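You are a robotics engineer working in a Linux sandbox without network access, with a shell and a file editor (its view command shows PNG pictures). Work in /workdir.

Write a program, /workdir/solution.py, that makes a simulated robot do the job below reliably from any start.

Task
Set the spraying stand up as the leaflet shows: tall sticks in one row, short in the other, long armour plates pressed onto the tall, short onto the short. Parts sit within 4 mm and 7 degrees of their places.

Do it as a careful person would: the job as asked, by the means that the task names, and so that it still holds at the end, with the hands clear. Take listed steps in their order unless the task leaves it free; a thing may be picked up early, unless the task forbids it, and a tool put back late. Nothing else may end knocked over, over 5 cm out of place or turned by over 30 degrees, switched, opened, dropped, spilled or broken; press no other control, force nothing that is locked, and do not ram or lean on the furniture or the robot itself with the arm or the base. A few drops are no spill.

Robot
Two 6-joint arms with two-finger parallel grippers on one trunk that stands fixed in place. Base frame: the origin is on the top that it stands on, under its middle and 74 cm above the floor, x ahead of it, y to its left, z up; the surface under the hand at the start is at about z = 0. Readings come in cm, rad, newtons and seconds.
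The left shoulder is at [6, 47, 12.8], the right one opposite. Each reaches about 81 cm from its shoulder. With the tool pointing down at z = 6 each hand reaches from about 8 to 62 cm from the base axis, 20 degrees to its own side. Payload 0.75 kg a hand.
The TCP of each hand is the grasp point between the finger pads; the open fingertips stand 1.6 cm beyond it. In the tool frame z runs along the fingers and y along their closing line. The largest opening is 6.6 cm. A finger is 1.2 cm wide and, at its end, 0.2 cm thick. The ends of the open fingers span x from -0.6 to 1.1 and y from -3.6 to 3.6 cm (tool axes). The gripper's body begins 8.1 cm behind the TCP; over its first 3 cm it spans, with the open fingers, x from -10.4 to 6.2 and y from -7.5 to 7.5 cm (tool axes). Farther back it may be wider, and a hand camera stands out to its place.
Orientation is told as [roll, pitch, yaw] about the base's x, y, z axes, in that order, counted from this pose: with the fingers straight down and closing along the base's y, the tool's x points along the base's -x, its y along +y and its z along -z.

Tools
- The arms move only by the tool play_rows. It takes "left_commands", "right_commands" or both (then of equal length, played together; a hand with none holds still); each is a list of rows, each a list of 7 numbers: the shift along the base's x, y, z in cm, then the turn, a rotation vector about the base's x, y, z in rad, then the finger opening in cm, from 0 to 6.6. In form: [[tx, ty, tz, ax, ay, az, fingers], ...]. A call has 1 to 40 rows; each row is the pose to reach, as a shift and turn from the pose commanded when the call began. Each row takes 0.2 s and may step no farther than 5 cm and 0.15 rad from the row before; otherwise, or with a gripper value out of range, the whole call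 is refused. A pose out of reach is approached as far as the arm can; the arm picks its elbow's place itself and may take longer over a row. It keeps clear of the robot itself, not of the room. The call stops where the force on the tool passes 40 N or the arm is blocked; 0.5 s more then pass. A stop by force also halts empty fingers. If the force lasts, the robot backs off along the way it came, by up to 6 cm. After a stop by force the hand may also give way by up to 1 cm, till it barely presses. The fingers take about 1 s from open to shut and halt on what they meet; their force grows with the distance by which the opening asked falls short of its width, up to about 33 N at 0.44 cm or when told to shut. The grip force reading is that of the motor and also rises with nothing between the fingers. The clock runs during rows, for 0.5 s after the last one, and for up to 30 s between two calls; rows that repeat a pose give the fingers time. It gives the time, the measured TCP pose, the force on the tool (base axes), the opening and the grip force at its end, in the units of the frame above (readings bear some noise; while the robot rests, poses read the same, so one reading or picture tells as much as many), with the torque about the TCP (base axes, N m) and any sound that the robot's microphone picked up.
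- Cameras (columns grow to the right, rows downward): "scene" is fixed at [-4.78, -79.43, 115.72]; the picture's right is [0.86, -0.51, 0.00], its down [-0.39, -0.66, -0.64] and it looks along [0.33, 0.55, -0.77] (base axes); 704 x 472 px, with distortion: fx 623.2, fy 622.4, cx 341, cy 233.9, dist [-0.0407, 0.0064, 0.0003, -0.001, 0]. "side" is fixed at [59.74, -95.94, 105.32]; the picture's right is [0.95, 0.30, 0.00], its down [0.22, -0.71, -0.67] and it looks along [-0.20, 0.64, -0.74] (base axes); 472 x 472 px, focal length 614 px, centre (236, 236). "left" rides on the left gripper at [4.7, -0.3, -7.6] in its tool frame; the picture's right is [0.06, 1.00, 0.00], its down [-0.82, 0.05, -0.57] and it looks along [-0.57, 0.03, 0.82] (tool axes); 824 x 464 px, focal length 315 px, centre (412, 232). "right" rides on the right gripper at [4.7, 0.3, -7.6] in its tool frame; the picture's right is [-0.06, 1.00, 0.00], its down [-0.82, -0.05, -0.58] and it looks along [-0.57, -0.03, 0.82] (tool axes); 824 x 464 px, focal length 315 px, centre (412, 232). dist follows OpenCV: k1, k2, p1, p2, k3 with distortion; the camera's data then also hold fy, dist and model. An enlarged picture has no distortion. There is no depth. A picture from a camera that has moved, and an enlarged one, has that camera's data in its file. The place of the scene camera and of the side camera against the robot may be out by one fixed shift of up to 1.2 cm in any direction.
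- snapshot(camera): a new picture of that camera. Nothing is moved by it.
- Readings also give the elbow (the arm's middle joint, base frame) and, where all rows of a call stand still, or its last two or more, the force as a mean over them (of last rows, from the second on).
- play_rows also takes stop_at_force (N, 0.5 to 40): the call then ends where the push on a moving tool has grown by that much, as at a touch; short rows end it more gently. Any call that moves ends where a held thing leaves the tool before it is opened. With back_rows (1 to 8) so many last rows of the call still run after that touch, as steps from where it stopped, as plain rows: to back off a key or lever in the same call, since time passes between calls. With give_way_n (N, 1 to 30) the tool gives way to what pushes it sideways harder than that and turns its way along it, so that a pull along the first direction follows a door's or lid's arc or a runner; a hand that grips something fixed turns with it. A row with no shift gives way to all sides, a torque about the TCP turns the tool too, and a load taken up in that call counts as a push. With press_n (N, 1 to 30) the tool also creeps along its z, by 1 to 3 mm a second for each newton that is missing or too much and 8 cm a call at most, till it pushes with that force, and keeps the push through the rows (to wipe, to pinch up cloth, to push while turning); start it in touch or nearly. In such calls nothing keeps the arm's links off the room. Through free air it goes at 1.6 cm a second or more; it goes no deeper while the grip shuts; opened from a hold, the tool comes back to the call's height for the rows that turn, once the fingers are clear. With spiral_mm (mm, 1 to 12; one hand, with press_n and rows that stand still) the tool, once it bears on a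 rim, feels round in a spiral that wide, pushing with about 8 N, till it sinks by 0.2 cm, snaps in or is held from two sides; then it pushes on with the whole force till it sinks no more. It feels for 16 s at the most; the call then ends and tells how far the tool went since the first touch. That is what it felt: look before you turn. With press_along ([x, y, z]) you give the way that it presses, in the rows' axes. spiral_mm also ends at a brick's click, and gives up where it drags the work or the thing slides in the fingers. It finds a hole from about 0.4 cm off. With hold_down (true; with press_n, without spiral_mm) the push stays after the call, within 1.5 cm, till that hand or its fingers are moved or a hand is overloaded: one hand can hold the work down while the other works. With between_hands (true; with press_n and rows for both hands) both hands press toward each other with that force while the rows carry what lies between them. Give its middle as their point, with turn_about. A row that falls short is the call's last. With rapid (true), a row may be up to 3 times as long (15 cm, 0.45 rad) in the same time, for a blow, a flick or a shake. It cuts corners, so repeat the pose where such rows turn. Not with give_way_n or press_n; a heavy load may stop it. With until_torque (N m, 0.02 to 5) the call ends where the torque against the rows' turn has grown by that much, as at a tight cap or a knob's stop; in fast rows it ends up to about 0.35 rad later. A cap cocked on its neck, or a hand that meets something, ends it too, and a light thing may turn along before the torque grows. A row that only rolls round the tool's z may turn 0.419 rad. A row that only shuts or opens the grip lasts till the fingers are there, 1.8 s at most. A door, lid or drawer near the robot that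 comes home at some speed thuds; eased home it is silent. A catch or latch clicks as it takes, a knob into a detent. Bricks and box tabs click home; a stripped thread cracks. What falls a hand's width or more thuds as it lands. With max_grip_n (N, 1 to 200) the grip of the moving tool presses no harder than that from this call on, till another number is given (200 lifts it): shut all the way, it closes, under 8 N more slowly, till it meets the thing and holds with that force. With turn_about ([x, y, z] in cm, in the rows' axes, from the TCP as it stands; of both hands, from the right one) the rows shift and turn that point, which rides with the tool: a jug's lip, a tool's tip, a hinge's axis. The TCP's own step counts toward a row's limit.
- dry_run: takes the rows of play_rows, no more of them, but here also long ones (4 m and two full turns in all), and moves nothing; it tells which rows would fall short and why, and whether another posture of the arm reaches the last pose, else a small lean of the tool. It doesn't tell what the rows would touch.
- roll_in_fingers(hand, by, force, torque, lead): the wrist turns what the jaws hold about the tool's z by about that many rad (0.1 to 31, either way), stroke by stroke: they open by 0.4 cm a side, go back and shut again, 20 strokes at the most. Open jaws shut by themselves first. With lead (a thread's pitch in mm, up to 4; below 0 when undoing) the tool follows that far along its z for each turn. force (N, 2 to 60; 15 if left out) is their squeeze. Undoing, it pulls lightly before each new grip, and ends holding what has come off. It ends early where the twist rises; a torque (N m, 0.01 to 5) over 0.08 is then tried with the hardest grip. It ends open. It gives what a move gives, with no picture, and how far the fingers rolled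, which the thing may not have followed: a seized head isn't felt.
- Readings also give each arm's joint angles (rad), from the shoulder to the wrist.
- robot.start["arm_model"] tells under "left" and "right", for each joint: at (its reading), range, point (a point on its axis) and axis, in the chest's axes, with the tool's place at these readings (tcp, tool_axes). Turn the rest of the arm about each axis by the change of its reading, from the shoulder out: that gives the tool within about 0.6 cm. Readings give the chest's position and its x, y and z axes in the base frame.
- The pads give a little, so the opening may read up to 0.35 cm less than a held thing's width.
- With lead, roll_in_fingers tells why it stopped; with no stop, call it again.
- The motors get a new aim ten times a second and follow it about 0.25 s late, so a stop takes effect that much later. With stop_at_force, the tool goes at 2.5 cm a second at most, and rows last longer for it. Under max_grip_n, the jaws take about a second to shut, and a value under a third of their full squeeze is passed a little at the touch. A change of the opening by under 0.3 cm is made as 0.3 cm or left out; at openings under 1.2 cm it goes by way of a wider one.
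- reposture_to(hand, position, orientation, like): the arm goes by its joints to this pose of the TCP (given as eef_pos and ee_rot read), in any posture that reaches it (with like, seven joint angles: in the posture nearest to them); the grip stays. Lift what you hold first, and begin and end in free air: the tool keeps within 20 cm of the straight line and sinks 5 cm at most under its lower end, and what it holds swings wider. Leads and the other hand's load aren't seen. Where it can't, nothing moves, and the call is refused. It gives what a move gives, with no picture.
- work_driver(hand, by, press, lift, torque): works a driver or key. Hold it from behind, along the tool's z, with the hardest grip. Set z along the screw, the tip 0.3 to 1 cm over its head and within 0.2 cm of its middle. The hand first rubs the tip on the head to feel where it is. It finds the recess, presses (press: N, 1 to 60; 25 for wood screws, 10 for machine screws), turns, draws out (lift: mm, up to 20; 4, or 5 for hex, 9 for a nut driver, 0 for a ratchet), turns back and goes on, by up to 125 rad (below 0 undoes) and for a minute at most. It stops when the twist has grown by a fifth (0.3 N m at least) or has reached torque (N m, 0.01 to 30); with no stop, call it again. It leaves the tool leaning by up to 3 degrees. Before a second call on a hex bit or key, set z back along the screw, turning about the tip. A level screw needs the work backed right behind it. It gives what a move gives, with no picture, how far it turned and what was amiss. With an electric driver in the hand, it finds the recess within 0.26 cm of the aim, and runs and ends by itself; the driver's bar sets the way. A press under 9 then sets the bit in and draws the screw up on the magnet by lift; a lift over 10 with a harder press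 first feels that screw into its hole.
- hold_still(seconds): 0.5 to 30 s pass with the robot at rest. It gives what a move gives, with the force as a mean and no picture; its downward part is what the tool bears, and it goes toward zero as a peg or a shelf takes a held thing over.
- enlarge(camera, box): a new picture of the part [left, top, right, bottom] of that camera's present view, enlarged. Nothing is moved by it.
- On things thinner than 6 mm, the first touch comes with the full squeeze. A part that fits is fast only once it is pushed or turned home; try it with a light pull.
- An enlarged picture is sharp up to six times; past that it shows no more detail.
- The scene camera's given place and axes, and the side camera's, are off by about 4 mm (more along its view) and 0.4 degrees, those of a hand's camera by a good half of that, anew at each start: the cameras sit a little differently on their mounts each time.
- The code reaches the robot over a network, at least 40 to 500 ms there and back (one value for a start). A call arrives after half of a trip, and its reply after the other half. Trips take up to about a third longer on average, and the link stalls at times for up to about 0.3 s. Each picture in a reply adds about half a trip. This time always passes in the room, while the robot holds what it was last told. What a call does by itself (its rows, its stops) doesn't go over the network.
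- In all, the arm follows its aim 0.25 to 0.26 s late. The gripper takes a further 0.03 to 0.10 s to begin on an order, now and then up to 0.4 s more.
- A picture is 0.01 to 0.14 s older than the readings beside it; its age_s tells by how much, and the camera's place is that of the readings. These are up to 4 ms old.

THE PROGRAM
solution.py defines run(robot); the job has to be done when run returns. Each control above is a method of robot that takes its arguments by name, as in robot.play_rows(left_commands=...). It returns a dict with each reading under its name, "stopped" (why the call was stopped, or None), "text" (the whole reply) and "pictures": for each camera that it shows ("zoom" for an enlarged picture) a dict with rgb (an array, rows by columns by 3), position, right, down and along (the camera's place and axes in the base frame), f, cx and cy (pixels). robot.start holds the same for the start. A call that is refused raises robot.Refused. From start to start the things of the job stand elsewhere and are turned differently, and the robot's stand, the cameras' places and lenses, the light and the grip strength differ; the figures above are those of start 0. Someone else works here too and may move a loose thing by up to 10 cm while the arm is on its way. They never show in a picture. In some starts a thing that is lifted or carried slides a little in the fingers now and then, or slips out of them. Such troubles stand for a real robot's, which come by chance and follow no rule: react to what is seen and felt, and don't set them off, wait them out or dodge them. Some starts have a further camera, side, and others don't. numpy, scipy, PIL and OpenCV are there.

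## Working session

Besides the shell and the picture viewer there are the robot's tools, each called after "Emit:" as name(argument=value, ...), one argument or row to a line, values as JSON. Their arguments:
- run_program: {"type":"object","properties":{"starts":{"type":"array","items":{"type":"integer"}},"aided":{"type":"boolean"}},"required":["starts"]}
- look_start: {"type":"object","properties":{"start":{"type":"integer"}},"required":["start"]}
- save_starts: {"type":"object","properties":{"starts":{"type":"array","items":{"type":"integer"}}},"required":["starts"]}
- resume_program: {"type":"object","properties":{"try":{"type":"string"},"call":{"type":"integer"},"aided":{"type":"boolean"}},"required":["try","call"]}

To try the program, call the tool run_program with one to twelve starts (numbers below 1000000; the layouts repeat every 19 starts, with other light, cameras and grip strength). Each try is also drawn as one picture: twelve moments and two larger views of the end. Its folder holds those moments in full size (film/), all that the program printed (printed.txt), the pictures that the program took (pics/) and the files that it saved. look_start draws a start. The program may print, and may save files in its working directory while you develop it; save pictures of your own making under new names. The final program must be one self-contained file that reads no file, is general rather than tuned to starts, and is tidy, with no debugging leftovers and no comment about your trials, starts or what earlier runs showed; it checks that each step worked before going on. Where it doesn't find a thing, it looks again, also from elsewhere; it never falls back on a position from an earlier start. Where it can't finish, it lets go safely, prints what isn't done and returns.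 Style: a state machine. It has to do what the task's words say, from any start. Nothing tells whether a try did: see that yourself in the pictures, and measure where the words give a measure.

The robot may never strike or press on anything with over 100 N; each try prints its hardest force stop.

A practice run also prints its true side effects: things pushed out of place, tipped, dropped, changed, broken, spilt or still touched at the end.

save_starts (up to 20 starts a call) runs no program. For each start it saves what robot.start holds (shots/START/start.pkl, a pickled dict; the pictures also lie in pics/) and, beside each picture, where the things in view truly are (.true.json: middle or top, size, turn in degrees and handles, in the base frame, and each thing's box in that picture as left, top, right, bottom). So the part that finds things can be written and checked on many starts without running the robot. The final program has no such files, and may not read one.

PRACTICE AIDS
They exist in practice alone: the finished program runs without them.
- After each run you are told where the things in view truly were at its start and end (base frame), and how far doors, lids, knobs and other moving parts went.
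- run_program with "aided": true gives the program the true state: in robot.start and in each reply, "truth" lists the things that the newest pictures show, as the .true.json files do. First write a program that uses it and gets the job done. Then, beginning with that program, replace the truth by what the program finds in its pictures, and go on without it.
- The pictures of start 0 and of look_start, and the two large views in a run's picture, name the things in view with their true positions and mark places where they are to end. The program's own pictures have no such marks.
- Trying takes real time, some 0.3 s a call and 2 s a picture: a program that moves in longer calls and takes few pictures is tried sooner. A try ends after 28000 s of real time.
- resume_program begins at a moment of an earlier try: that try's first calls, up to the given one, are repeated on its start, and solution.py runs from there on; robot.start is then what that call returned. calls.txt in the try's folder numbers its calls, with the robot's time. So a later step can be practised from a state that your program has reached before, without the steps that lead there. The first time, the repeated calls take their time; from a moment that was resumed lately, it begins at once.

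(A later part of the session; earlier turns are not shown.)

View /workdir/v/z.png

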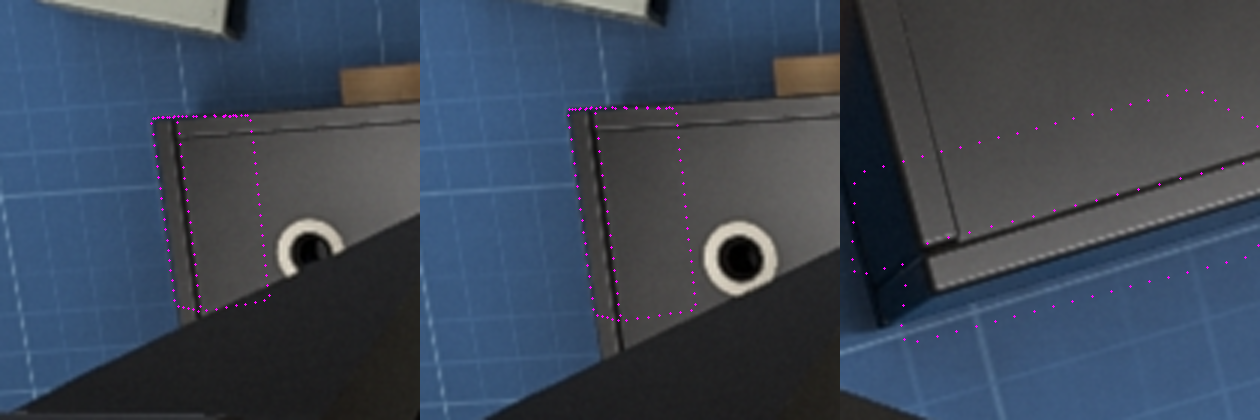

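```bash
cd /workdir; ls; wc -l src/*.py; cat dev/build.sh; cat src/10_head.py src/20_kin.py src/25_arm.py
```

```text
__pycache__
dev
pics
runs
shots
solution.py
src
src_016
src_018
src_019
start0
v
   137 src/10_head.py
   116 src/20_kin.py
   211 src/25_arm.py
   224 src/30_view.py
   173 src/40_locate.py
   368 src/50_things.py
   333 src/60_world.py
   309 src/70_plan.py
    92 src/80_hold.py
   483 src/90_job.py
  2446 total
#!/bin/bash
cd /workdir; cat src/*.py > dev/lib.py; cat src/*.py "$@" > solution.py; python3 -m py_compile solution.py
"""Sets up the spraying stand: tall sticks, long plates, short sticks, short plates.

The arms are calibrated as they work, from what the hand cameras see of the
mat's grid and the stand's rings. Every part is located, picked, measured in
the fingers, put in its place and then checked in a new picture.
Lengths are in cm, angles in rad; poses are 4 x 4 matrices in the base frame.
"""
import copy
import enum
import itertools
from dataclasses import dataclass, field

import cv2
import numpy as np
from numpy.linalg import inv
from scipy.ndimage import gaussian_filter1d
from scipy.optimize import least_squares
from scipy.spatial.transform import Rotation

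DEG = np.pi / 180
PIXEL_CENTRE = 0.5
EX, EY, EZ = np.eye(3)
CORNERS = np.array(list(itertools.product((-1, 1), repeat=3)))

# Sizes of the things on the table.
MAT_HALF = np.array([15.0, 40.0])
MAT_TOP = 0.8
GRID_STEP = 5.0
GRID_MARGIN = 2.0
LABEL = np.array([[x, y, MAT_TOP] for x in (-15.1, -13.2) for y in (21.5, 37.7)])
STAND_HALF = np.array([5.8, 11.3])
STAND_TOP = 3.2
HOLE_PITCH = 5.4
RING_RADIUS = 0.78
RACK_HALF = np.array([1.8, 10.0, 0.95])
RACK_TOP = 2.7
RACK_HOLES = np.array([[0, y, RACK_HALF[2]] for y in (-7.5, -2.5, 2.5, 7.5)])
LEAFLET_WIDTH, LEAFLET_LENGTH, LEAFLET_SLOPE = 42.5, 28.0, 56 * DEG
HOLES = np.array([[row * HOLE_PITCH / 2, col * HOLE_PITCH / 2, STAND_TOP]
                  for row in (1, -1) for col in (-3, -1, 1, 3)])


class Trouble(Exception):
    """A step did not work; the state machine decides what to do about it."""


# ---------------------------------------------------------------- geometry

def unit(v):
    v = np.asarray(v, float)
    return v / np.maximum(np.linalg.norm(v, axis=-1, keepdims=True), 1e-12)


def rot(vector):
    return Rotation.from_rotvec(vector).as_matrix()


def rotvec(matrix):
    return Rotation.from_matrix(matrix).as_rotvec()


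def pose(position=(0, 0, 0), rotation=None):
    T = np.eye(4)
    T[:3, 3] = position
    if rotation is not None:
        T[:3, :3] = rotation
    return T


def flat_pose(x, y, yaw, z=0.0):
    return pose((x, y, z), rot(EZ * yaw))


def apply(T, points):
    return np.asarray(points, float) @ T[:3, :3].T + T[:3, 3]


def shifted(T, shift):
    T = np.array(T)
    T[..., :3, 3] += shift
    return T


def backed(T, distance):
    """Tool poses drawn back along their fingers."""
    return shifted(T, -distance * T[..., :3, 2])


def nudged(T, step):
    """T shifted by step[:3] and turned by step[3:], both in its own axes."""
    return T @ pose(step[:3], rot(step[3:]))


def offset(A, B):
    """The step that nudges A onto B."""
    D = inv(A) @ B
    return np.r_[D[:3, 3], rotvec(D[:3, :3])]


def is_near(A, B, distance, angle):
    step = offset(A, B)
    return np.linalg.norm(step[:3]) < distance and np.linalg.norm(step[3:]) < angle


def angle_between(a, b):
    return float(np.arccos(np.clip(unit(a) @ unit(b), -1, 1)))


def angle_about(axis, a, b):
    """Signed angle about axis from a to b; a and b may be stacks of vectors."""
    a = a - (a @ axis)[..., None] * axis
    b = b - (b @ axis)[..., None] * axis
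    return np.arctan2(np.cross(a, b) @ axis, np.sum(a * b, -1))


def wrap(angle):
    return (angle + np.pi) % (2 * np.pi) - np.pi


def ramp(value, low, high):
    return np.clip((value - low) / (high - low), 0, 1)


def orthonormal(columns):
    u, _, v = np.linalg.svd(np.array(columns, float).T)
    return u @ v


def camera_pose(picture):
    return pose(picture["position"], orthonormal([picture[key] for key in ("right", "down", "along")]))


def tool_rotation(yaw, lean=0.0):
    """Fingers down, then leant towards the heading yaw; the camera trails behind."""
    return rot(EZ * yaw) @ rot(-EY * lean) @ np.diag([-1.0, 1.0, -1.0])


# -------------------------------------------------------------- kinematics

class Kinematics:
    """Forward and inverse kinematics of one arm, for stacks of postures."""
    MOVING = [0, 1, 3, 4, 5, 6]

    def __init__(self, model, chest):
        self.q0 = np.array(model["at"])[self.MOVING]
        self.limits = np.array(model["range"])[self.MOVING]
        self.points = np.array(model["point"])[self.MOVING] + chest
        self.axes = unit(np.array(model["axis"])[self.MOVING])
        self.tool = pose(np.array(model["tcp"]) + chest, orthonormal(model["tool_axes"]))
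        self.cross = np.array([np.cross(np.eye(3), axis) for axis in self.axes])
        self.shoulder, elbow, wrist = self.points[[1, 2, 4]]
        self.wrist_in_tool = apply(inv(self.tool), wrist)
        outward = unit((wrist - self.shoulder) * [1, 1, 0])
        bones = np.array([elbow - self.shoulder, wrist - elbow])
        self.lengths = np.linalg.norm(bones, axis=1)
        upper, fore = np.arctan2(bones[:, 2], bones @ outward)
        self.angles0 = np.array([np.arctan2(outward[1], outward[0]), upper, fore - upper])
        self.signs = np.sign([self.axes[0, 2], *(self.axes[1:3] @ np.cross(outward, EZ))])
        self.bend0 = angle_about(self.axes[4], self.axes[3], self.axes[5])

    def _turn(self, joint, angle):
        K, angle = self.cross[joint], np.asarray(angle)[..., None, None]
        return np.eye(3) + np.sin(angle) * K + (1 - np.cos(angle)) * (K @ K)

    def chain(self, q):
        """Tool poses, and a point and the axis of every joint."""
        q = np.asarray(q, float)
        R = np.broadcast_to(np.eye(3), q.shape[:-1] + (3, 3))
        t = np.zeros(q.shape[:-1] + (3,))
        points, axes = [], []
        for j in range(6):
            points.append(R @ self.points[j] + t)
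            axes.append(R @ self.axes[j])
            R = R @ self._turn(j, q[..., j] - self.q0[j])
            t = points[-1] - R @ self.points[j]
        T = np.zeros(q.shape[:-1] + (4, 4))
        T[..., :3, :3], T[..., :3, 3], T[..., 3, 3] = R, t, 1
        return T @ self.tool, np.stack(points, -2), np.stack(axes, -2)

    def forward(self, q):
        return self.chain(q)[0]

    def inverse(self, T):
        """Elbow-up postures for the tool poses T; NaN where out of reach."""
        R = T[..., :3, :3]
        wrist = R @ self.wrist_in_tool + T[..., :3, 3] - self.shoulder
        span = np.linalg.norm(wrist, axis=-1)
        a, b = self.lengths
        with np.errstate(invalid="ignore"):
            upper = np.arcsin(wrist[..., 2] / span) + np.arccos((a * a + span ** 2 - b * b) / (2 * a * span))
            elbow = -np.arccos((span ** 2 - a * a - b * b) / (2 * a * b))
        angles = np.stack([np.arctan2(wrist[..., 1], wrist[..., 0]), upper, elbow], -1)
        turn = np.zeros(span.shape + (6,))
        turn[..., :3] = wrap(angles - self.angles0) * self.signs
        arm = self._turn(0, turn[..., 0]) @ self._turn(1, turn[..., 1]) @ self._turn(2, turn[..., 2])
        rest = np.swapaxes(arm, -1, -2) @ R @ self.tool[:3, :3].T
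        roll_axis = rest @ self.axes[5]
        bend = np.arccos(np.clip(roll_axis @ self.axes[3], -1, 1))
        turn[..., 4] = np.sign(self.bend0) * bend - self.bend0
        bent = self._turn(4, turn[..., 4])
        turn[..., 3] = angle_about(self.axes[3], bent @ self.axes[5], roll_axis)
        rest = np.swapaxes(self._turn(3, turn[..., 3]) @ bent, -1, -2) @ rest
        turn[..., 5] = angle_about(self.axes[5], self.axes[4], rest @ self.axes[4])
        return wrap(self.q0 + turn)

    def comfort(self, q):
        """Least room left (rad) to a joint limit, a stretched elbow or a straight wrist."""
        limits = np.minimum(q - self.limits[:, 0], self.limits[:, 1] - q).min(-1)
        elbow = -(self.angles0[2] + self.signs[2] * (q[..., 2] - self.q0[2])) - 0.35
        wrist = np.abs(self.bend0 + q[..., 4] - self.q0[4]) - 0.25
        return np.nan_to_num(np.minimum(limits, np.minimum(elbow, wrist)), nan=-9.0)

    def gravity_arms(self, q):
        """Lever of the hand's weight about each joint, in units of 30 cm."""
        T, points, axes = self.chain(q)
        centre = T[..., :3, 3] - 12 * T[..., :3, 2] - 2 * T[..., :3, 0]
        return np.sum(axes * np.cross(centre[..., None, :] - points, -EZ), -1) / 30


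class Calibration:
    """Kalman filter over both arms' errors and the stand's place on the mat."""
    OFFSET, SAG, PLAY, BASE, EYE = slice(0, 6), slice(6, 12), slice(12, 18), slice(18, 21), slice(21, 27)
    SIZE = 27
    PLAY_SIGMA = np.array([1.5, 1.5, 1.5, 2.5, 2.5, 3.0]) * 1e-3

    def __init__(self, names, stand):
        per_arm = np.r_[np.array([2, 2, 2, 4, 4, 4]) * DEG, 0, 0.01, 0.01, 0.02, 0.02, 0,
                        self.PLAY_SIGMA, 1.5, 1.5, 0.4, [0.25] * 3, [0.3 * DEG] * 3]
        self.blocks = {name: slice(3 + i * self.SIZE, 3 + (i + 1) * self.SIZE) for i, name in enumerate(names)}
        self.x = np.r_[stand, np.zeros(self.SIZE * len(names))]
        self.P = np.diag(np.r_[0.5, 0.5, 1.0 * DEG, np.tile(per_arm, len(names))] ** 2)

    @property
    def stand(self):
        return flat_pose(*self.x[:3])

    def errors(self, name):
        return self.x[self.blocks[name]]

    def loosen_stand(self):
        """A push may shift the stand within its cleats."""
        self.P[:3, :3] += np.diag([0.06, 0.06, 0.25 * DEG]) ** 2

    def forget_play(self, name, travel):
        """The play in a joint changes as the arm moves on."""
        keep = np.exp(-(np.abs(travel) + 0.3 * np.abs(travel).max()) / 0.15)
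        index = np.arange(len(self.x))[self.blocks[name]][self.PLAY]
        self.x[index] *= keep
        self.P[index] *= keep[:, None]
        self.P[:, index] *= keep
        self.P[index, index] += (1 - keep ** 2) * self.PLAY_SIGMA ** 2


# -------------------------------------------------------------------- arms

WIDE_OPEN = 6.6
FINGER_TIP = 1.65
# Cross-sections of a finger in tool axes: z, x from, x to, gap behind the pad, thickness.
FINGER = np.array([[FINGER_TIP, -0.35, 0.7, 0.0, 0.2], [0.0, -1.0, 0.95, 0.05, 0.9], [-2.0, -2.0, 1.45, 0.2, 1.8],
                   [-4.6, -3.2, 2.5, 0.4, 2.7], [-5.6, -3.0, 2.4, 0.4, 2.7]])
# Balls that cover the rest of the hand, in tool axes: x, y, z, radius.
HAND_BODY = np.array([[x, y, -8.6, 1.7] for x in (-1.4, 1.4) for y in np.linspace(-6.3, 6.3, 8)]
                     + [[4.8, y, -8.7, 1.9] for y in (-0.7, 0.7)] + [[3.2, 0, -11.0, 2.2]]
                     + [[x, 0, -11.7, 3.0] for x in (-4.5, -7.3, -10.0)]
                     + [[0, y, -12.0, 3.3] for y in (-2, 2)] + [[0, 0, -16.0, 3.5], [0, 0, -20.0, 4.0]])


def finger_corners(opening, side, sections=FINGER):
    return np.array([[x, side * (opening / 2 + y), z]
                     for z, x0, x1, y0, y1 in sections for x in (x0, x1) for y in (y0, y1)])


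def finger_skin():
    """Small balls spread over the surface of the shut finger on the +y side."""
    balls = []
    for z in (FINGER_TIP, 1.0, 0.3, -0.5, -1.3, -2.2, -3.3, -4.6, -6.2):
        x0, x1, y0, y1 = (np.interp(-z, -FINGER[:, 0], FINGER[:, k]) for k in range(1, 5))
        balls += [[x, y, z, 0.2 * ramp(-z, 0, 4)]
                  for x in np.linspace(x0, x1, int((x1 - x0) / 1.3) + 2) for y in (y0, y1)]
    return np.array(balls)


FINGER_SKIN = finger_skin()


def hand_balls(opening):
    finger = FINGER_SKIN + [0, opening / 2, 0, 0]
    return np.vstack([finger, finger * [1, -1, 1, 1], HAND_BODY])


class Arm:
    """One arm: where its hand truly is, and moves that allow for the joints' friction and give."""
    FRICTION = np.array([2.5, 10.5, 7.5, 3.0, 3.0, 2.5]) * 1e-3
    STICKING = np.array([0, 1, 1, 0, 0, 0])
    STIFFNESS = np.array([90, 280, 340, 60, 220, 50]) * 100.0

    def __init__(self, robot, name, calibration):
        self.robot, self.name, self.calibration = robot, name, calibration
        start = robot.start
        self.kin = Kinematics(start["arm_model"][name], np.array(start["chest position"]))
        self.side = np.sign(self.kin.shoulder[1])
        self.grip = WIDE_OPEN
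        self.snaps = self.looks = 0
        self.read(start)
        self.eye = inv(self.kin.forward(self.q)) @ camera_pose(start["pictures"][name])
        self.command = self.q_seen = self.q

    def read(self, reply):
        angles = Rotation.from_euler("xyz", reply[self.name + "_ee_rot"]).as_matrix()
        q = self.kin.inverse(pose(reply[self.name + "_eef_pos"], angles @ tool_rotation(0)))
        joints = np.array(reply[self.name + "_joint angles"])[Kinematics.MOVING]
        self.q = (q + joints) / 2 if np.all(np.abs(q - joints) < 0.02) else joints
        self.opening = reply[self.name + "_opening"]
        self.snaps += "snap" in str(reply.get("heard", ""))

    def read_camera(self, camera):
        """Takes the joints' state from a picture's camera pose, and averages the camera's place on the hand."""
        self.looks += 1
        if self.looks < 6:
            self.eye = nudged(self.eye, offset(self.eye, inv(self.kin.forward(self.q)) @ camera) / (self.looks + 1))
        q = self.kin.inverse(camera @ inv(self.eye))
        self.q = q if np.all(np.abs(q - self.q) < 0.02) else self.q
        self.calibration.forget_play(self.name, self.q - self.q_seen)
        self.q_seen = self.q

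    def _bias(self, q, errors):
        C = Calibration
        return errors[..., C.OFFSET] + errors[..., C.PLAY] + errors[..., C.SAG] * self.kin.gravity_arms(q)

    def tool_at(self, q, errors=None):
        """The true tool pose at these joint readings."""
        errors = self.calibration.errors(self.name) if errors is None else errors
        T = self.kin.forward(q + self._bias(q, errors))
        T[..., :3, 3] += errors[..., Calibration.BASE]
        return T

    def camera_in_tool(self, errors=None):
        errors = self.calibration.errors(self.name) if errors is None else errors
        return nudged(self.eye, errors[Calibration.EYE])

    @property
    def tool(self):
        return self.tool_at(self.q)

    def joints_for(self, T):
        """The joint readings at which the tool truly has the poses T."""
        errors = self.calibration.errors(self.name)
        q = self.kin.inverse(shifted(np.asarray(T), -errors[Calibration.BASE]))
        return q - self._bias(q - errors[Calibration.OFFSET], errors)

    def bones(self, q):
        """The true tool poses, and the places of shoulder, elbow and wrist."""
        errors = self.calibration.errors(self.name)
        tools, points, _ = self.kin.chain(q + self._bias(q, errors))
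        return shifted(tools, errors[Calibration.BASE]), points[..., [1, 2, 4], :] + errors[Calibration.BASE]

    def play(self, commands):
        """Sends joint commands as rows; returns why the call stopped, or None."""
        origin, poses = self.kin.forward(self.command), self.kin.forward(commands)
        rows = np.c_[poses[:, :3, 3] - origin[:3, 3], rotvec(poses[:, :3, :3] @ origin[:3, :3].T),
                     np.full(len(poses), self.grip)]
        reply = self.robot.play_rows(**{self.name + "_commands": rows.tolist()})
        self.read(reply)
        stopped = reply["stopped"] or next((reply[key] for key in reply if "out of reach" in key), None)
        self.command = self.q if stopped else commands[-1]
        return stopped

    def run(self, commands):
        for part in np.array_split(np.array(commands), -(-len(commands) // 22)):
            stopped = self.play(part)
            if stopped:
                raise Trouble(f"the {self.name} arm was stopped: {stopped}")

    def _eased(self, a, b, speed):
        """Joint commands from a to b, gentle at both ends and within the limits of a row."""
        poses = self.kin.forward(np.linspace(a, b, 21))
        shift = np.linalg.norm(np.diff(poses[:, :3, 3], axis=0), axis=1).max() * 20
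        turn = np.linalg.norm(rotvec(poses[1:, :3, :3] @ poses[:-1, :3, :3].swapaxes(1, 2)), axis=1).max() * 20
        count = max(1, int(np.ceil(max(shift / speed, turn / 0.135))))
        pace = np.ones(1) if count == 1 else np.r_[0.5, np.ones(count - 1), 0.5]
        return list(a + (np.cumsum(pace) / pace.sum())[:, None] * (b - a))

    def move(self, waypoints, speed=4.0):
        """Moves through joint waypoints, each command leading its goal by the joint's friction."""
        if not np.all(np.isfinite(waypoints)):
            raise Trouble(f"a pose is out of the {self.name} arm's reach")
        start = q = self.q
        lead, commands = self.command - q, []
        for goal in waypoints:
            command = q + lead
            lead = lead + (np.sign(goal - q) * self.FRICTION - lead) * ramp(np.abs(goal - q), 0.0008, 0.003)
            commands += self._eased(command, goal + lead, speed)
            q = goal
        lead = lead * self.STICKING
        self.run(commands + commands[-1:] + [q + lead])
        lag = np.clip(self.command - self.q, -self.FRICTION, self.FRICTION)
        self.command = self.q + np.where(np.abs(q - start) > 0.015, lead, lag)

    def glide(self, T, speed=1.5):
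        """Moves the tool straight to the pose T."""
        start, way = self.tool, offset(self.tool, T)
        count = int(np.ceil(max(np.linalg.norm(way[:3]) / 1.5, np.linalg.norm(way[3:]) / 0.1, 1)))
        self.move(self.joints_for([nudged(start, way * k / count) for k in range(1, count + 1)]), speed)

    def _levers(self, point):
        """How a point of the tool moves with each joint."""
        tool, pivots, axes = self.kin.chain(self.q)
        return np.cross(axes, apply(tool, point) - pivots).T

    def _sidestep(self, point, target):
        """The change, in the joints that stick least, that brings a point of the tool plumb over target."""
        ease = np.array([1.0, 0.0, 0.0, 1.5, 2.0, 0.0])
        J = self._levers(point)[:2] * ease
        return ease * (J.T @ np.linalg.solve(J @ J.T + 9 * np.eye(2), (target - apply(self.tool, point))[:2]))

    def trim(self, point, target, tolerance=0.1):
        for _ in range(3):
            if np.linalg.norm((target - apply(self.tool, point))[:2]) > tolerance:
                self.move([self.q + self._sidestep(point, target)], speed=1.0)

    def creep(self, point, target, stride=0.5):
        """Takes a point of the tool up or down to target in short steps that keep it plumb; stops if held up."""
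        way, stalls = np.sign(target[2] - apply(self.tool, point)[2]), 0
        while stalls < 2:
            height = apply(self.tool, point)[2]
            left = way * (target[2] - height)
            if left < 0.12:
                break
            step = left / np.ceil(left / stride)
            here, there = self.joints_for([self.tool, shifted(self.tool, way * step * EZ)])
            self.move([self.q + there - here + 0.8 * self._sidestep(point, target)], speed=0.6)
            stalls += way * (apply(self.tool, point)[2] - height) < 0.3 * step

    def settle(self, T, point, speed=1.0):
        """Glides to the pose T and brings a point of the tool to its place there; returns the miss."""
        target = apply(T, point)
        for _ in range(2):
            self.glide(T, speed)
            if abs(apply(self.tool, point)[2] - target[2]) < 0.12:
                break
        self.trim(point, target)
        return np.linalg.norm(apply(self.tool, point) - target)

    def push(self, point, height, forces):
        """Presses a point of the tool down on something about so high, by each force in turn, and keeps it plumb."""
        tool, start, levers = self.kin.forward(self.q), apply(self.tool, point), self._levers(point)
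        aside, drop = np.zeros(2), min(height - start[2], 0)
        for force in forces:
            give = -levers[2] * force / self.STIFFNESS
            command = (self.kin.inverse(shifted(tool, np.r_[aside, drop]))
                       + give + np.tanh(give / self.FRICTION) * self.FRICTION)
            self.run([(command + self.command) / 2, command, command])
            yield force
            gone = apply(self.tool, point) - start
            aside, drop = aside - 0.5 * gone[:2], gone[2]

    def relax(self):
        self.run(self._eased(self.command, self.q, 1.5))

        self.grip = float(min(opening, WIDE_OPEN))
        self.run([self.command] * 3)
```

```bash
cd /workdir; cat src/90_job.py | head -420
```

```text
# -------------------------------------------------------- the state machine

class State(enum.Enum):
    ORIENT = "calibrate the arms and find the fixtures"
    CHOOSE = "decide which part goes where next"
    SEARCH = "look for parts that are not accounted for"
    APPROACH = "hover over the part and measure it"
    GRIP = "close the fingers on the part"
    CARRY = "bring the part over its place"
    ALIGN = "line the part up just above its place"
    INSERT = "put a stick into its hole"
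    PRESS = "press a plate onto its stick"
    SET_DOWN = "lay a part on the mat"
    LAY_ASIDE = "get rid of a part that is held badly"
    RELEASE = "let go and draw back"
    CHECK = "see that the part is where it was put"
    THUMB = "press a stiff plate home with the shut fingers"
    TURN = "turn a mounted plate into line"
    INSPECT = "look over the whole stand"
    RECOVER = "get clear after a step went wrong"
    FINISH = "park the arms and report"


class Job:
    # Tool poses for the first looks, for the left arm: offset from the mat's middle, yaw and lean in degrees.
    SURVEY = [((0, 37, 25), -90, -10), ((-8, 25, 22), 0, -15), ((-10, 20, 20), -180, -5),
              ((4, 17, 20), -70, 5), ((-6, 22, 17), -45, 20), ((6, 32, 20), 40, 0)]
    MAX_TROUBLES, MAX_SEARCHES, MAX_INSPECTIONS, MAX_STATES = 40, 14, 16, 1200
    MAX_FAILURES = 5
    SKEW_TOLERANCE = 3.5 * DEG

    def __init__(self, robot):
        self.robot = robot
        self.random = np.random.default_rng(0)
        self.balance = {name: white_balance(picture["rgb"]) for name, picture in robot.start["pictures"].items()}
        self.world = self.locator = self.arm = None
        self.leg = self.hold = self.place = self.goal = None
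        self.twist, self.opening = np.eye(4), WIDE_OPEN
        self.troubles = self.searches = self.inspections = 0
        self.cleared, self.inspected = set(), set()

    def run(self):
        state = State.ORIENT
        for _ in range(self.MAX_STATES):
            state = self.step(state)
            if state is State.FINISH or self.troubles > self.MAX_TROUBLES:
                break
        if self.hold:
            self.step(State.LAY_ASIDE)
        self.step(State.FINISH)

    def step(self, state):
        try:
            return getattr(self, state.name.lower())()
        except (Trouble, self.robot.Refused) as trouble:
            print(f"Could not {state.value}: {trouble}")
            self.troubles += 1
            return State.FINISH if state is State.ORIENT else State.RECOVER

    # Looking and moving

    def look(self):
        name = self.arm.name
        picture = self.robot.snapshot(camera=name)["pictures"][name]
        if self.balance[name] is None:
            self.balance[name] = white_balance(picture["rgb"])
        view = View(picture, self.balance["scene"] if self.balance[name] is None else self.balance[name])
        view.marks = self.locator.locate(self.arm, view)
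        return view

    def try_travel(self, T, opening=None):
        """Takes the tool to the pose T, if there is a free way; empty fingers open so far."""
        arm = self.arm
        balls = self.hold.balls() if self.hold else hand_balls(max(arm.opening, opening))
        waypoints = Room(self.world, arm).path(arm.joints_for(T), balls)
        if waypoints is not None:
            arm.grip = arm.grip if self.hold else opening
            arm.move(waypoints)
        return waypoints is not None

    def travel(self, T, opening=None):
        if not self.try_travel(T, opening):
            raise Trouble(f"there is no free way for the {self.arm.name} arm")

    def park(self):
        self.travel(pose(self.arm.kin.shoulder + (27, 0, 11), tool_rotation(0, 10 * DEG)), self.arm.grip)

    def use(self, arm):
        """Makes this arm the one at work; the other one waits at its own side."""
        if self.arm not in (None, arm):
            self.park()
        self.arm = arm

    def look_at(self, points, weights):
        vantage = find_vantage(self.world, points, weights, self.arm, self.random)
        if vantage is None:
            raise Trouble("no arm can get a view")
        self.use(vantage[0])
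        self.travel(vantage[1], WIDE_OPEN)
        return self.look()

    def survey(self, arm, jitter):
        self.use(arm)
        views = []
        for shift, yaw, lean in self.SURVEY:
            position = self.world.mat[:3, 3] + np.multiply(shift, (1, arm.side, 1))
            position[:2] += self.random.uniform(-jitter, jitter, 2)
            self.travel(pose(position, tool_rotation(yaw * arm.side * DEG, lean * DEG)), WIDE_OPEN)
            views.append(self.look())
        return [view for view in views if view.marks]

    def find_racks_and_leaflet(self, views):
        """Seeks them in these views; tells whether both racks are known now."""
        world = self.world
        for kind in (TALL_STICK, SHORT_STICK):
            rack = None if kind in world.racks else find_rack(views, world.mat, kind)
            if rack is not None:
                world.add_rack(kind, rack, views)
        world.leaflet = find_leaflet(views, world.mat)
        return len(world.racks) == 2

    def measure_hold(self):
        view = self.look()
        if self.hold.lost or not self.hold.measure(view, self.world):
            raise Trouble(f"the {self.hold.kind.name} does not show in the fingers")
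        return view

    def place_pose(self):
        """The pose in which the held part is to be let go."""
        return (self.world.seat(*self.place.mount) if self.place.mount else self.place.T) @ self.twist

    def over_place(self, height):
        """The point so far above where the held part's foot is to end."""
        return apply(self.place_pose(), (height - self.hold.kind.half[2]) * EZ)

    def miss(self):
        """How far the held part's foot is beside its place, and how far above it."""
        gap = apply(self.arm.tool, self.hold.foot) - self.over_place(0)
        return np.linalg.norm(gap[:2]), gap[2]

    def reach_mounted(self, T):
        """Hovers over the mounted plate in question as if it had the pose T; returns the leg that grips it so."""
        part = self.world.mounted[self.place.mount]
        part.failures += 1
        self.inspected.clear()
        self.leg = leg = find_handle(self.world, part, T)
        if leg is None:
            raise Trouble(f"the {part.kind.name} is out of reach")
        self.use(leg.arm)
        self.travel(backed(T @ leg.grasp, BACK_OFF), leg.opening)
        self.look()
        return leg

    # Choosing

    def blocked_later(self):
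        """A leg that moves a plate from where the growing rows would wall it in, or None."""
        world, later = self.world, copy.copy(self.world)
        stand = Solids([(world.calibration.stand, (*STAND_HALF, STAND_TOP))])
        for part in world.loose:
            kind, earlier = part.kind, list(STEPS)[:list(STEPS).index(part.kind)]
            pending = {place.mount: Part(other, place.T) for other in earlier for place in world.open_places(other)}
            if isinstance(kind, Stick) or not pending or part in self.cleared or stand.distance(part.centre) > 5.9:
                continue
            later.loose = [other for other in world.loose if other.kind not in earlier]
            later.mounted = {**world.mounted, **pending}
            now, then = (Planner(state, kind, [part]).route(state.resting_places(kind), direct=True)
                         for state in (world, later))
            if now and (then is None or then.cost > now.cost + 1.5) and part.failures < 3:
                return Planner(world, kind, [part]).route(world.resting_places(kind, upright=True)) or now
            self.cleared.add(part)
        return None

    def next_leg(self, kind):
        """The next leg towards the place that is begun or, else, the one that is hardest to fill."""
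        world = self.world
        parts = [part for part in world.loose if part.kind is kind and part.failures < self.MAX_FAILURES]
        planner = Planner(world, kind, parts)
        places = [place for place in world.open_places(kind) if world.is_free(kind, place.T)]
        for choice in ([place for place in places if place.mount == self.goal], places):
            routes = [(leg, place) for place in choice for leg in [planner.route([place])] if leg]
            if routes:
                leg, place = max(routes, key=lambda route: route[0].cost)
                self.goal = place.mount
                return leg
        for part in world.loose:
            if not all(world.is_free(kind, place.T, only=part) for place in world.open_places(kind)):
                return Planner(world, part.kind, [part]).route(world.resting_places(part.kind))
        return None

    def touch_up(self):
        """The state that sets right a mounted plate which is not home or not in line, or None."""
        for mount, part in self.world.mounted.items():
            if isinstance(part.kind, Plate) and part.failures < self.MAX_FAILURES:
                self.place = Place(self.world.seat(*mount), mount=mount)
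                if not part.home and part.failures < self.MAX_FAILURES - 1:
                    return State.THUMB
                if abs(self.world.skew(mount)) > self.SKEW_TOLERANCE:
                    return State.TURN
        return None

    # States

    def orient(self):
        pictures = self.robot.start["pictures"]
        fixed = [name for name in ("scene", "side") if self.balance.get(name) is not None]
        mat = find_mat([View(pictures[name], self.balance[name]) for name in fixed]) if fixed else None
        if mat is None:
            raise Trouble("the mat does not show")
        calibration = Calibration(("left", "right"), np.r_[mat[:2, 3], 0])
        arms = [Arm(self.robot, name, calibration) for name in ("left", "right")]
        self.world, self.locator, self.arm = World(calibration, mat, arms), Locator(calibration, mat), arms[1]
        views = {arm: [] for arm in arms}
        for turn, arm in enumerate(3 * arms):
            views[arm] = views[arm][-3:] + self.survey(arm, 3.0 * (turn > 1))
            seen = sum(views.values(), [])
            stand = find_stand(seen, mat) if seen and not self.locator.stand_known else None
            if stand is not None:
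                calibration.x[:3], self.locator.stand_known = stand, True
            if self.locator.stand_known and min(map(len, views.values())) >= 3 and self.find_racks_and_leaflet(seen):
                self.world.suspect()
                for view in seen:
                    self.world.scan(view)
                return State.CHOOSE
        raise Trouble("the stand or a rack of sticks does not show")

    def choose(self):
        world, self.leg = self.world, None
        kind = next((kind for kind in STEPS if world.open_places(kind)), None)
        state = self.touch_up()
        if state or kind is None:
            return state or State.INSPECT
        if any(world.missing(kind) > 0 for kind in STEPS) and self.searches < self.MAX_SEARCHES:
            return State.SEARCH
        self.leg = self.blocked_later() or self.next_leg(kind)
        if self.leg is None:
            self.searches, self.troubles = 0, self.troubles + 5
            world.loose = [part for part in world.loose if part.kind is not kind]
            world.suspect()
            raise Trouble(f"no {kind.name} is in sight and in reach")
        return State.APPROACH

    def search(self):
        world = self.world
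        self.searches += 1
        doubtful = [part.centre + 0.7 * EZ for part in world.loose if isinstance(part.kind, Plate)
                    and max((sight.scale_at(part.centre) for sight in part.sights), default=0) < 12]
        world.scan(self.look_at(np.vstack([world.cells, *doubtful]), np.r_[world.unseen + 1e-6, [3.0] * len(doubtful)]))
        if all(world.missing(kind) <= 0 for kind in STEPS):
            self.searches = 0
        return State.CHOOSE

    def approach(self):
        leg, world = self.leg, self.world
        part, kind = leg.part, leg.part.kind
        part.failures += 0.4
        self.inspected.clear()
        self.use(leg.arm)
        for _ in range(3):
            hover = backed(part.T @ leg.grasp, BACK_OFF)
            self.travel(hover, leg.opening)
            view = self.look()
            if not world.study(part, view):
                world.forget(part)
            world.scan(view)
            leg.opening = Room(world, self.arm, part).opening_for(part.T @ leg.grasp, leg.width)
            if part not in world.loose or part.kind is not kind or leg.opening is None:
                break
            if is_near(hover, backed(part.T @ leg.grasp, BACK_OFF), 1.0, 8 * DEG):
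                return State.GRIP
        return State.CHOOSE

    def grip(self):
        leg, arm, part = self.leg, self.arm, self.leg.part
        part.failures += 0.6
        arm.grip, before = leg.opening, part.T
        arm.glide(backed(part.T @ leg.grasp, 2.2))
        if not self.world.study(part, self.look()) or not is_near(before, part.T, 0.6, 10 * DEG):
            raise Trouble(f"the {part.kind.name} is not where it was")
        if arm.settle(part.T @ leg.grasp, Hold.PADS[:3, 3]) > 0.5:
            raise Trouble(f"the fingers do not get down to the {part.kind.name}")
        hold = Hold(arm, part, leg.width)
        arm.set_grip(0)
        if not leg.width - 0.45 < arm.opening < leg.width + 0.6:
            raise Trouble(f"the fingers closed to {arm.opening} cm on a {part.kind.name}")
        self.hold, self.place, self.twist = hold, leg.place, np.eye(4)
        self.world.loose.remove(part)
        if isinstance(part.kind, Stick) and part.upright:
            arm.creep(hold.pinch, part.centre * [1, 1, 0] + (apply(arm.tool, hold.pinch)[2] + 1.2) * EZ, stride=0.65)
        arm.glide(shifted(arm.tool, (part.centre[2] + LIFT - apply(arm.tool, hold.T[:3, 3])[2]) * EZ), speed=1.0)
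        return State.CARRY

    def carry(self):
        hold, world = self.hold, self.world
        hold.attempts += 1
        if hold.attempts > 9:
            return State.LAY_ASIDE
        self.measure_hold()
        room, grasps = Room(world, self.arm), Grasps([(inv(hold.T), hold.width, 0.0, hold.firm)])
        places = []
        if hold.attempts <= 6:
            places = [self.place] + (world.open_places(hold.kind) if self.place.mount else [])
        for place in places + world.resting_places(hold.kind):
            on_mat = not (place.mount or place.in_hole)
            reach = Reach([room], hold.kind, place, grasps, hold.kind.SETTLING if on_mat else (0,))
            reach.check(0, 0)
            if np.isfinite(reach.best[0, 0]) and world.is_ready(hold.kind, place):
                chosen, self.opening = reach.choices[0, 0]
                self.place, self.twist = place, inv(place.T) @ chosen
                if self.try_travel(shifted(chosen @ inv(hold.T), LIFT * EZ)):
                    return State.ALIGN
        return State.LAY_ASIDE

    def align(self):
        hold, arm, place = self.hold, self.arm, self.place
        before = hold.T
        self.world.scan(self.measure_hold())
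        if not is_near(before, hold.T, 0.8, 8 * DEG) or not self.world.is_ready(hold.kind, place):
            return State.CARRY
        if not (place.mount or place.in_hole):
            return State.SET_DOWN
        if np.linalg.norm(offset(self.place_pose(), arm.tool @ hold.T)[3:]) > 2 * DEG or self.miss()[0] > 0.5:
            arm.glide(shifted(self.place_pose() @ inv(hold.T), (LIFT - 0.3) * EZ), speed=1.0)
        stick = isinstance(hold.kind, Stick)
        arm.creep(hold.foot, self.over_place(0.4 + (Stick.PEG if stick else Stick.PIN)), stride=0.7)
        for _ in range(3):
            self.measure_hold()
            if self.miss()[0] < 0.17:
                return State.INSERT if stick else State.PRESS
            arm.trim(hold.foot, self.over_place(0))
        raise Trouble(f"the {hold.kind.name} does not come over its place")

    def insert(self):
        """Once the peg is well in its hole it is never drawn out again: askew, it would lift the stand."""
        hold, arm = self.hold, self.arm
        self.world.calibration.loosen_stand()
        arm.creep(hold.foot, self.over_place(Stick.PEG - 0.8))
        self.measure_hold()
        aside, height = self.miss()
        if aside > 0.4 or height > Stick.PEG - 0.35:
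            raise Trouble(f"the {hold.kind.name} misses its hole")
        arm.creep(hold.pinch, self.over_place(np.linalg.norm(hold.pinch - hold.foot)))
        return State.RELEASE

    def press(self):
        """The push begins firmly: a plate that bears lightly on its pin can rattle the stand."""
        hold, arm = self.hold, self.arm
        self.world.calibration.loosen_stand()
        snaps = arm.snaps
        arm.creep(hold.foot, self.over_place(0.75))
        if self.miss()[1] < Stick.PIN:
            for _ in arm.push(hold.foot, self.over_place(0.25)[2], (9, 12, 15, 18, 20, 22, 24, 26)):
                if arm.snaps > snaps or not -0.45 < self.miss()[1] < 0.65:
                    break
            arm.relax()
        hold.part.home = arm.snaps > snaps
        if not hold.part.home:
            self.measure_hold()
            if self.miss()[1] < -0.8:
                self.world.strike_off((hold.kind.stick, self.place.mount[1]))
            if not is_near(arm.tool @ hold.T, self.place_pose(), 0.5, 10 * DEG):
                raise Trouble(f"the {hold.kind.name} does not go onto its pin")
        return State.RELEASE

    def set_down(self):
        self.arm.settle(shifted(self.place_pose() @ inv(self.hold.T), 0.08 * EZ), self.hold.T[:3, 3])
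        return State.RELEASE

    def lay_aside(self):
        arm, hold = self.arm, self.hold
        tool = next((tool for tool in find_drops(self.world, hold) if self.try_travel(shifted(tool, LIFT * EZ))), None)
        self.look()
        if tool is None:
            room = Room(self.world, arm)
            falls = np.arange(0, 30, 0.2)
            gaps = np.minimum(*room.gaps(arm.joints_for([shifted(arm.tool, -fall * EZ) for fall in falls]), hold.balls()))
            tool = shifted(arm.tool, -falls[np.argmin(gaps > 0.2)] * EZ)
        arm.settle(tool, hold.T[:3, 3])
        arm.set_grip(arm.opening + 1.5)
        self.hold, self.searches = None, 0
        self.world.suspect(apply(arm.tool, hold.T[:3, 3]))
        arm.glide(backed(arm.tool, BACK_OFF))
        self.world.scan(self.look())
        return State.CHOOSE

    def release(self):
        arm, part, place = self.arm, self.hold.part, self.place
        arm.set_grip(self.opening)
        self.hold = self.leg = None
        part.T, part.sights, part.failures, part.failed_grasps = place.T, [], 0, []
        if place.mount:
            self.world.mounted[place.mount] = part
        else:
            self.world.loose.append(part)
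        arm.glide(backed(arm.tool, BACK_OFF))
        return State.CHECK

    def check(self):
        view = self.look()
        if self.place.mount:
            self.world.verify(self.place.mount, view)
        self.world.scan(view)
        return State.CHOOSE

    def thumb(self):
        leg = self.reach_mounted(self.place.T)
        arm, part, seat, snaps = self.arm, leg.part, self.world.seat(*self.place.mount), self.arm.snaps
        arm.set_grip(0)
        tool, top = seat @ leg.grasp, apply(seat, part.kind.half * EZ)
        tip = min(finger_corners(0, 1, FINGER[:1])[::2], key=lambda corner: apply(tool, corner)[2])
        arm.glide(shifted(tool, top + 1.4 * EZ - apply(tool, tip)), speed=1.0)
        arm.trim(tip, top)
        arm.creep(tip, top + 0.6 * EZ)
        if np.linalg.norm((apply(arm.tool, tip) - top)[:2]) > 0.35:
            raise Trouble(f"the fingers do not come over the {part.kind.name}")
        for _ in arm.push(tip, top[2] + 0.2, range(8, 37, 4)):
            if arm.snaps > snaps or apply(arm.tool, tip)[2] < top[2] - 0.6:
                break
        arm.relax()
        part.home = arm.snaps > snaps
```

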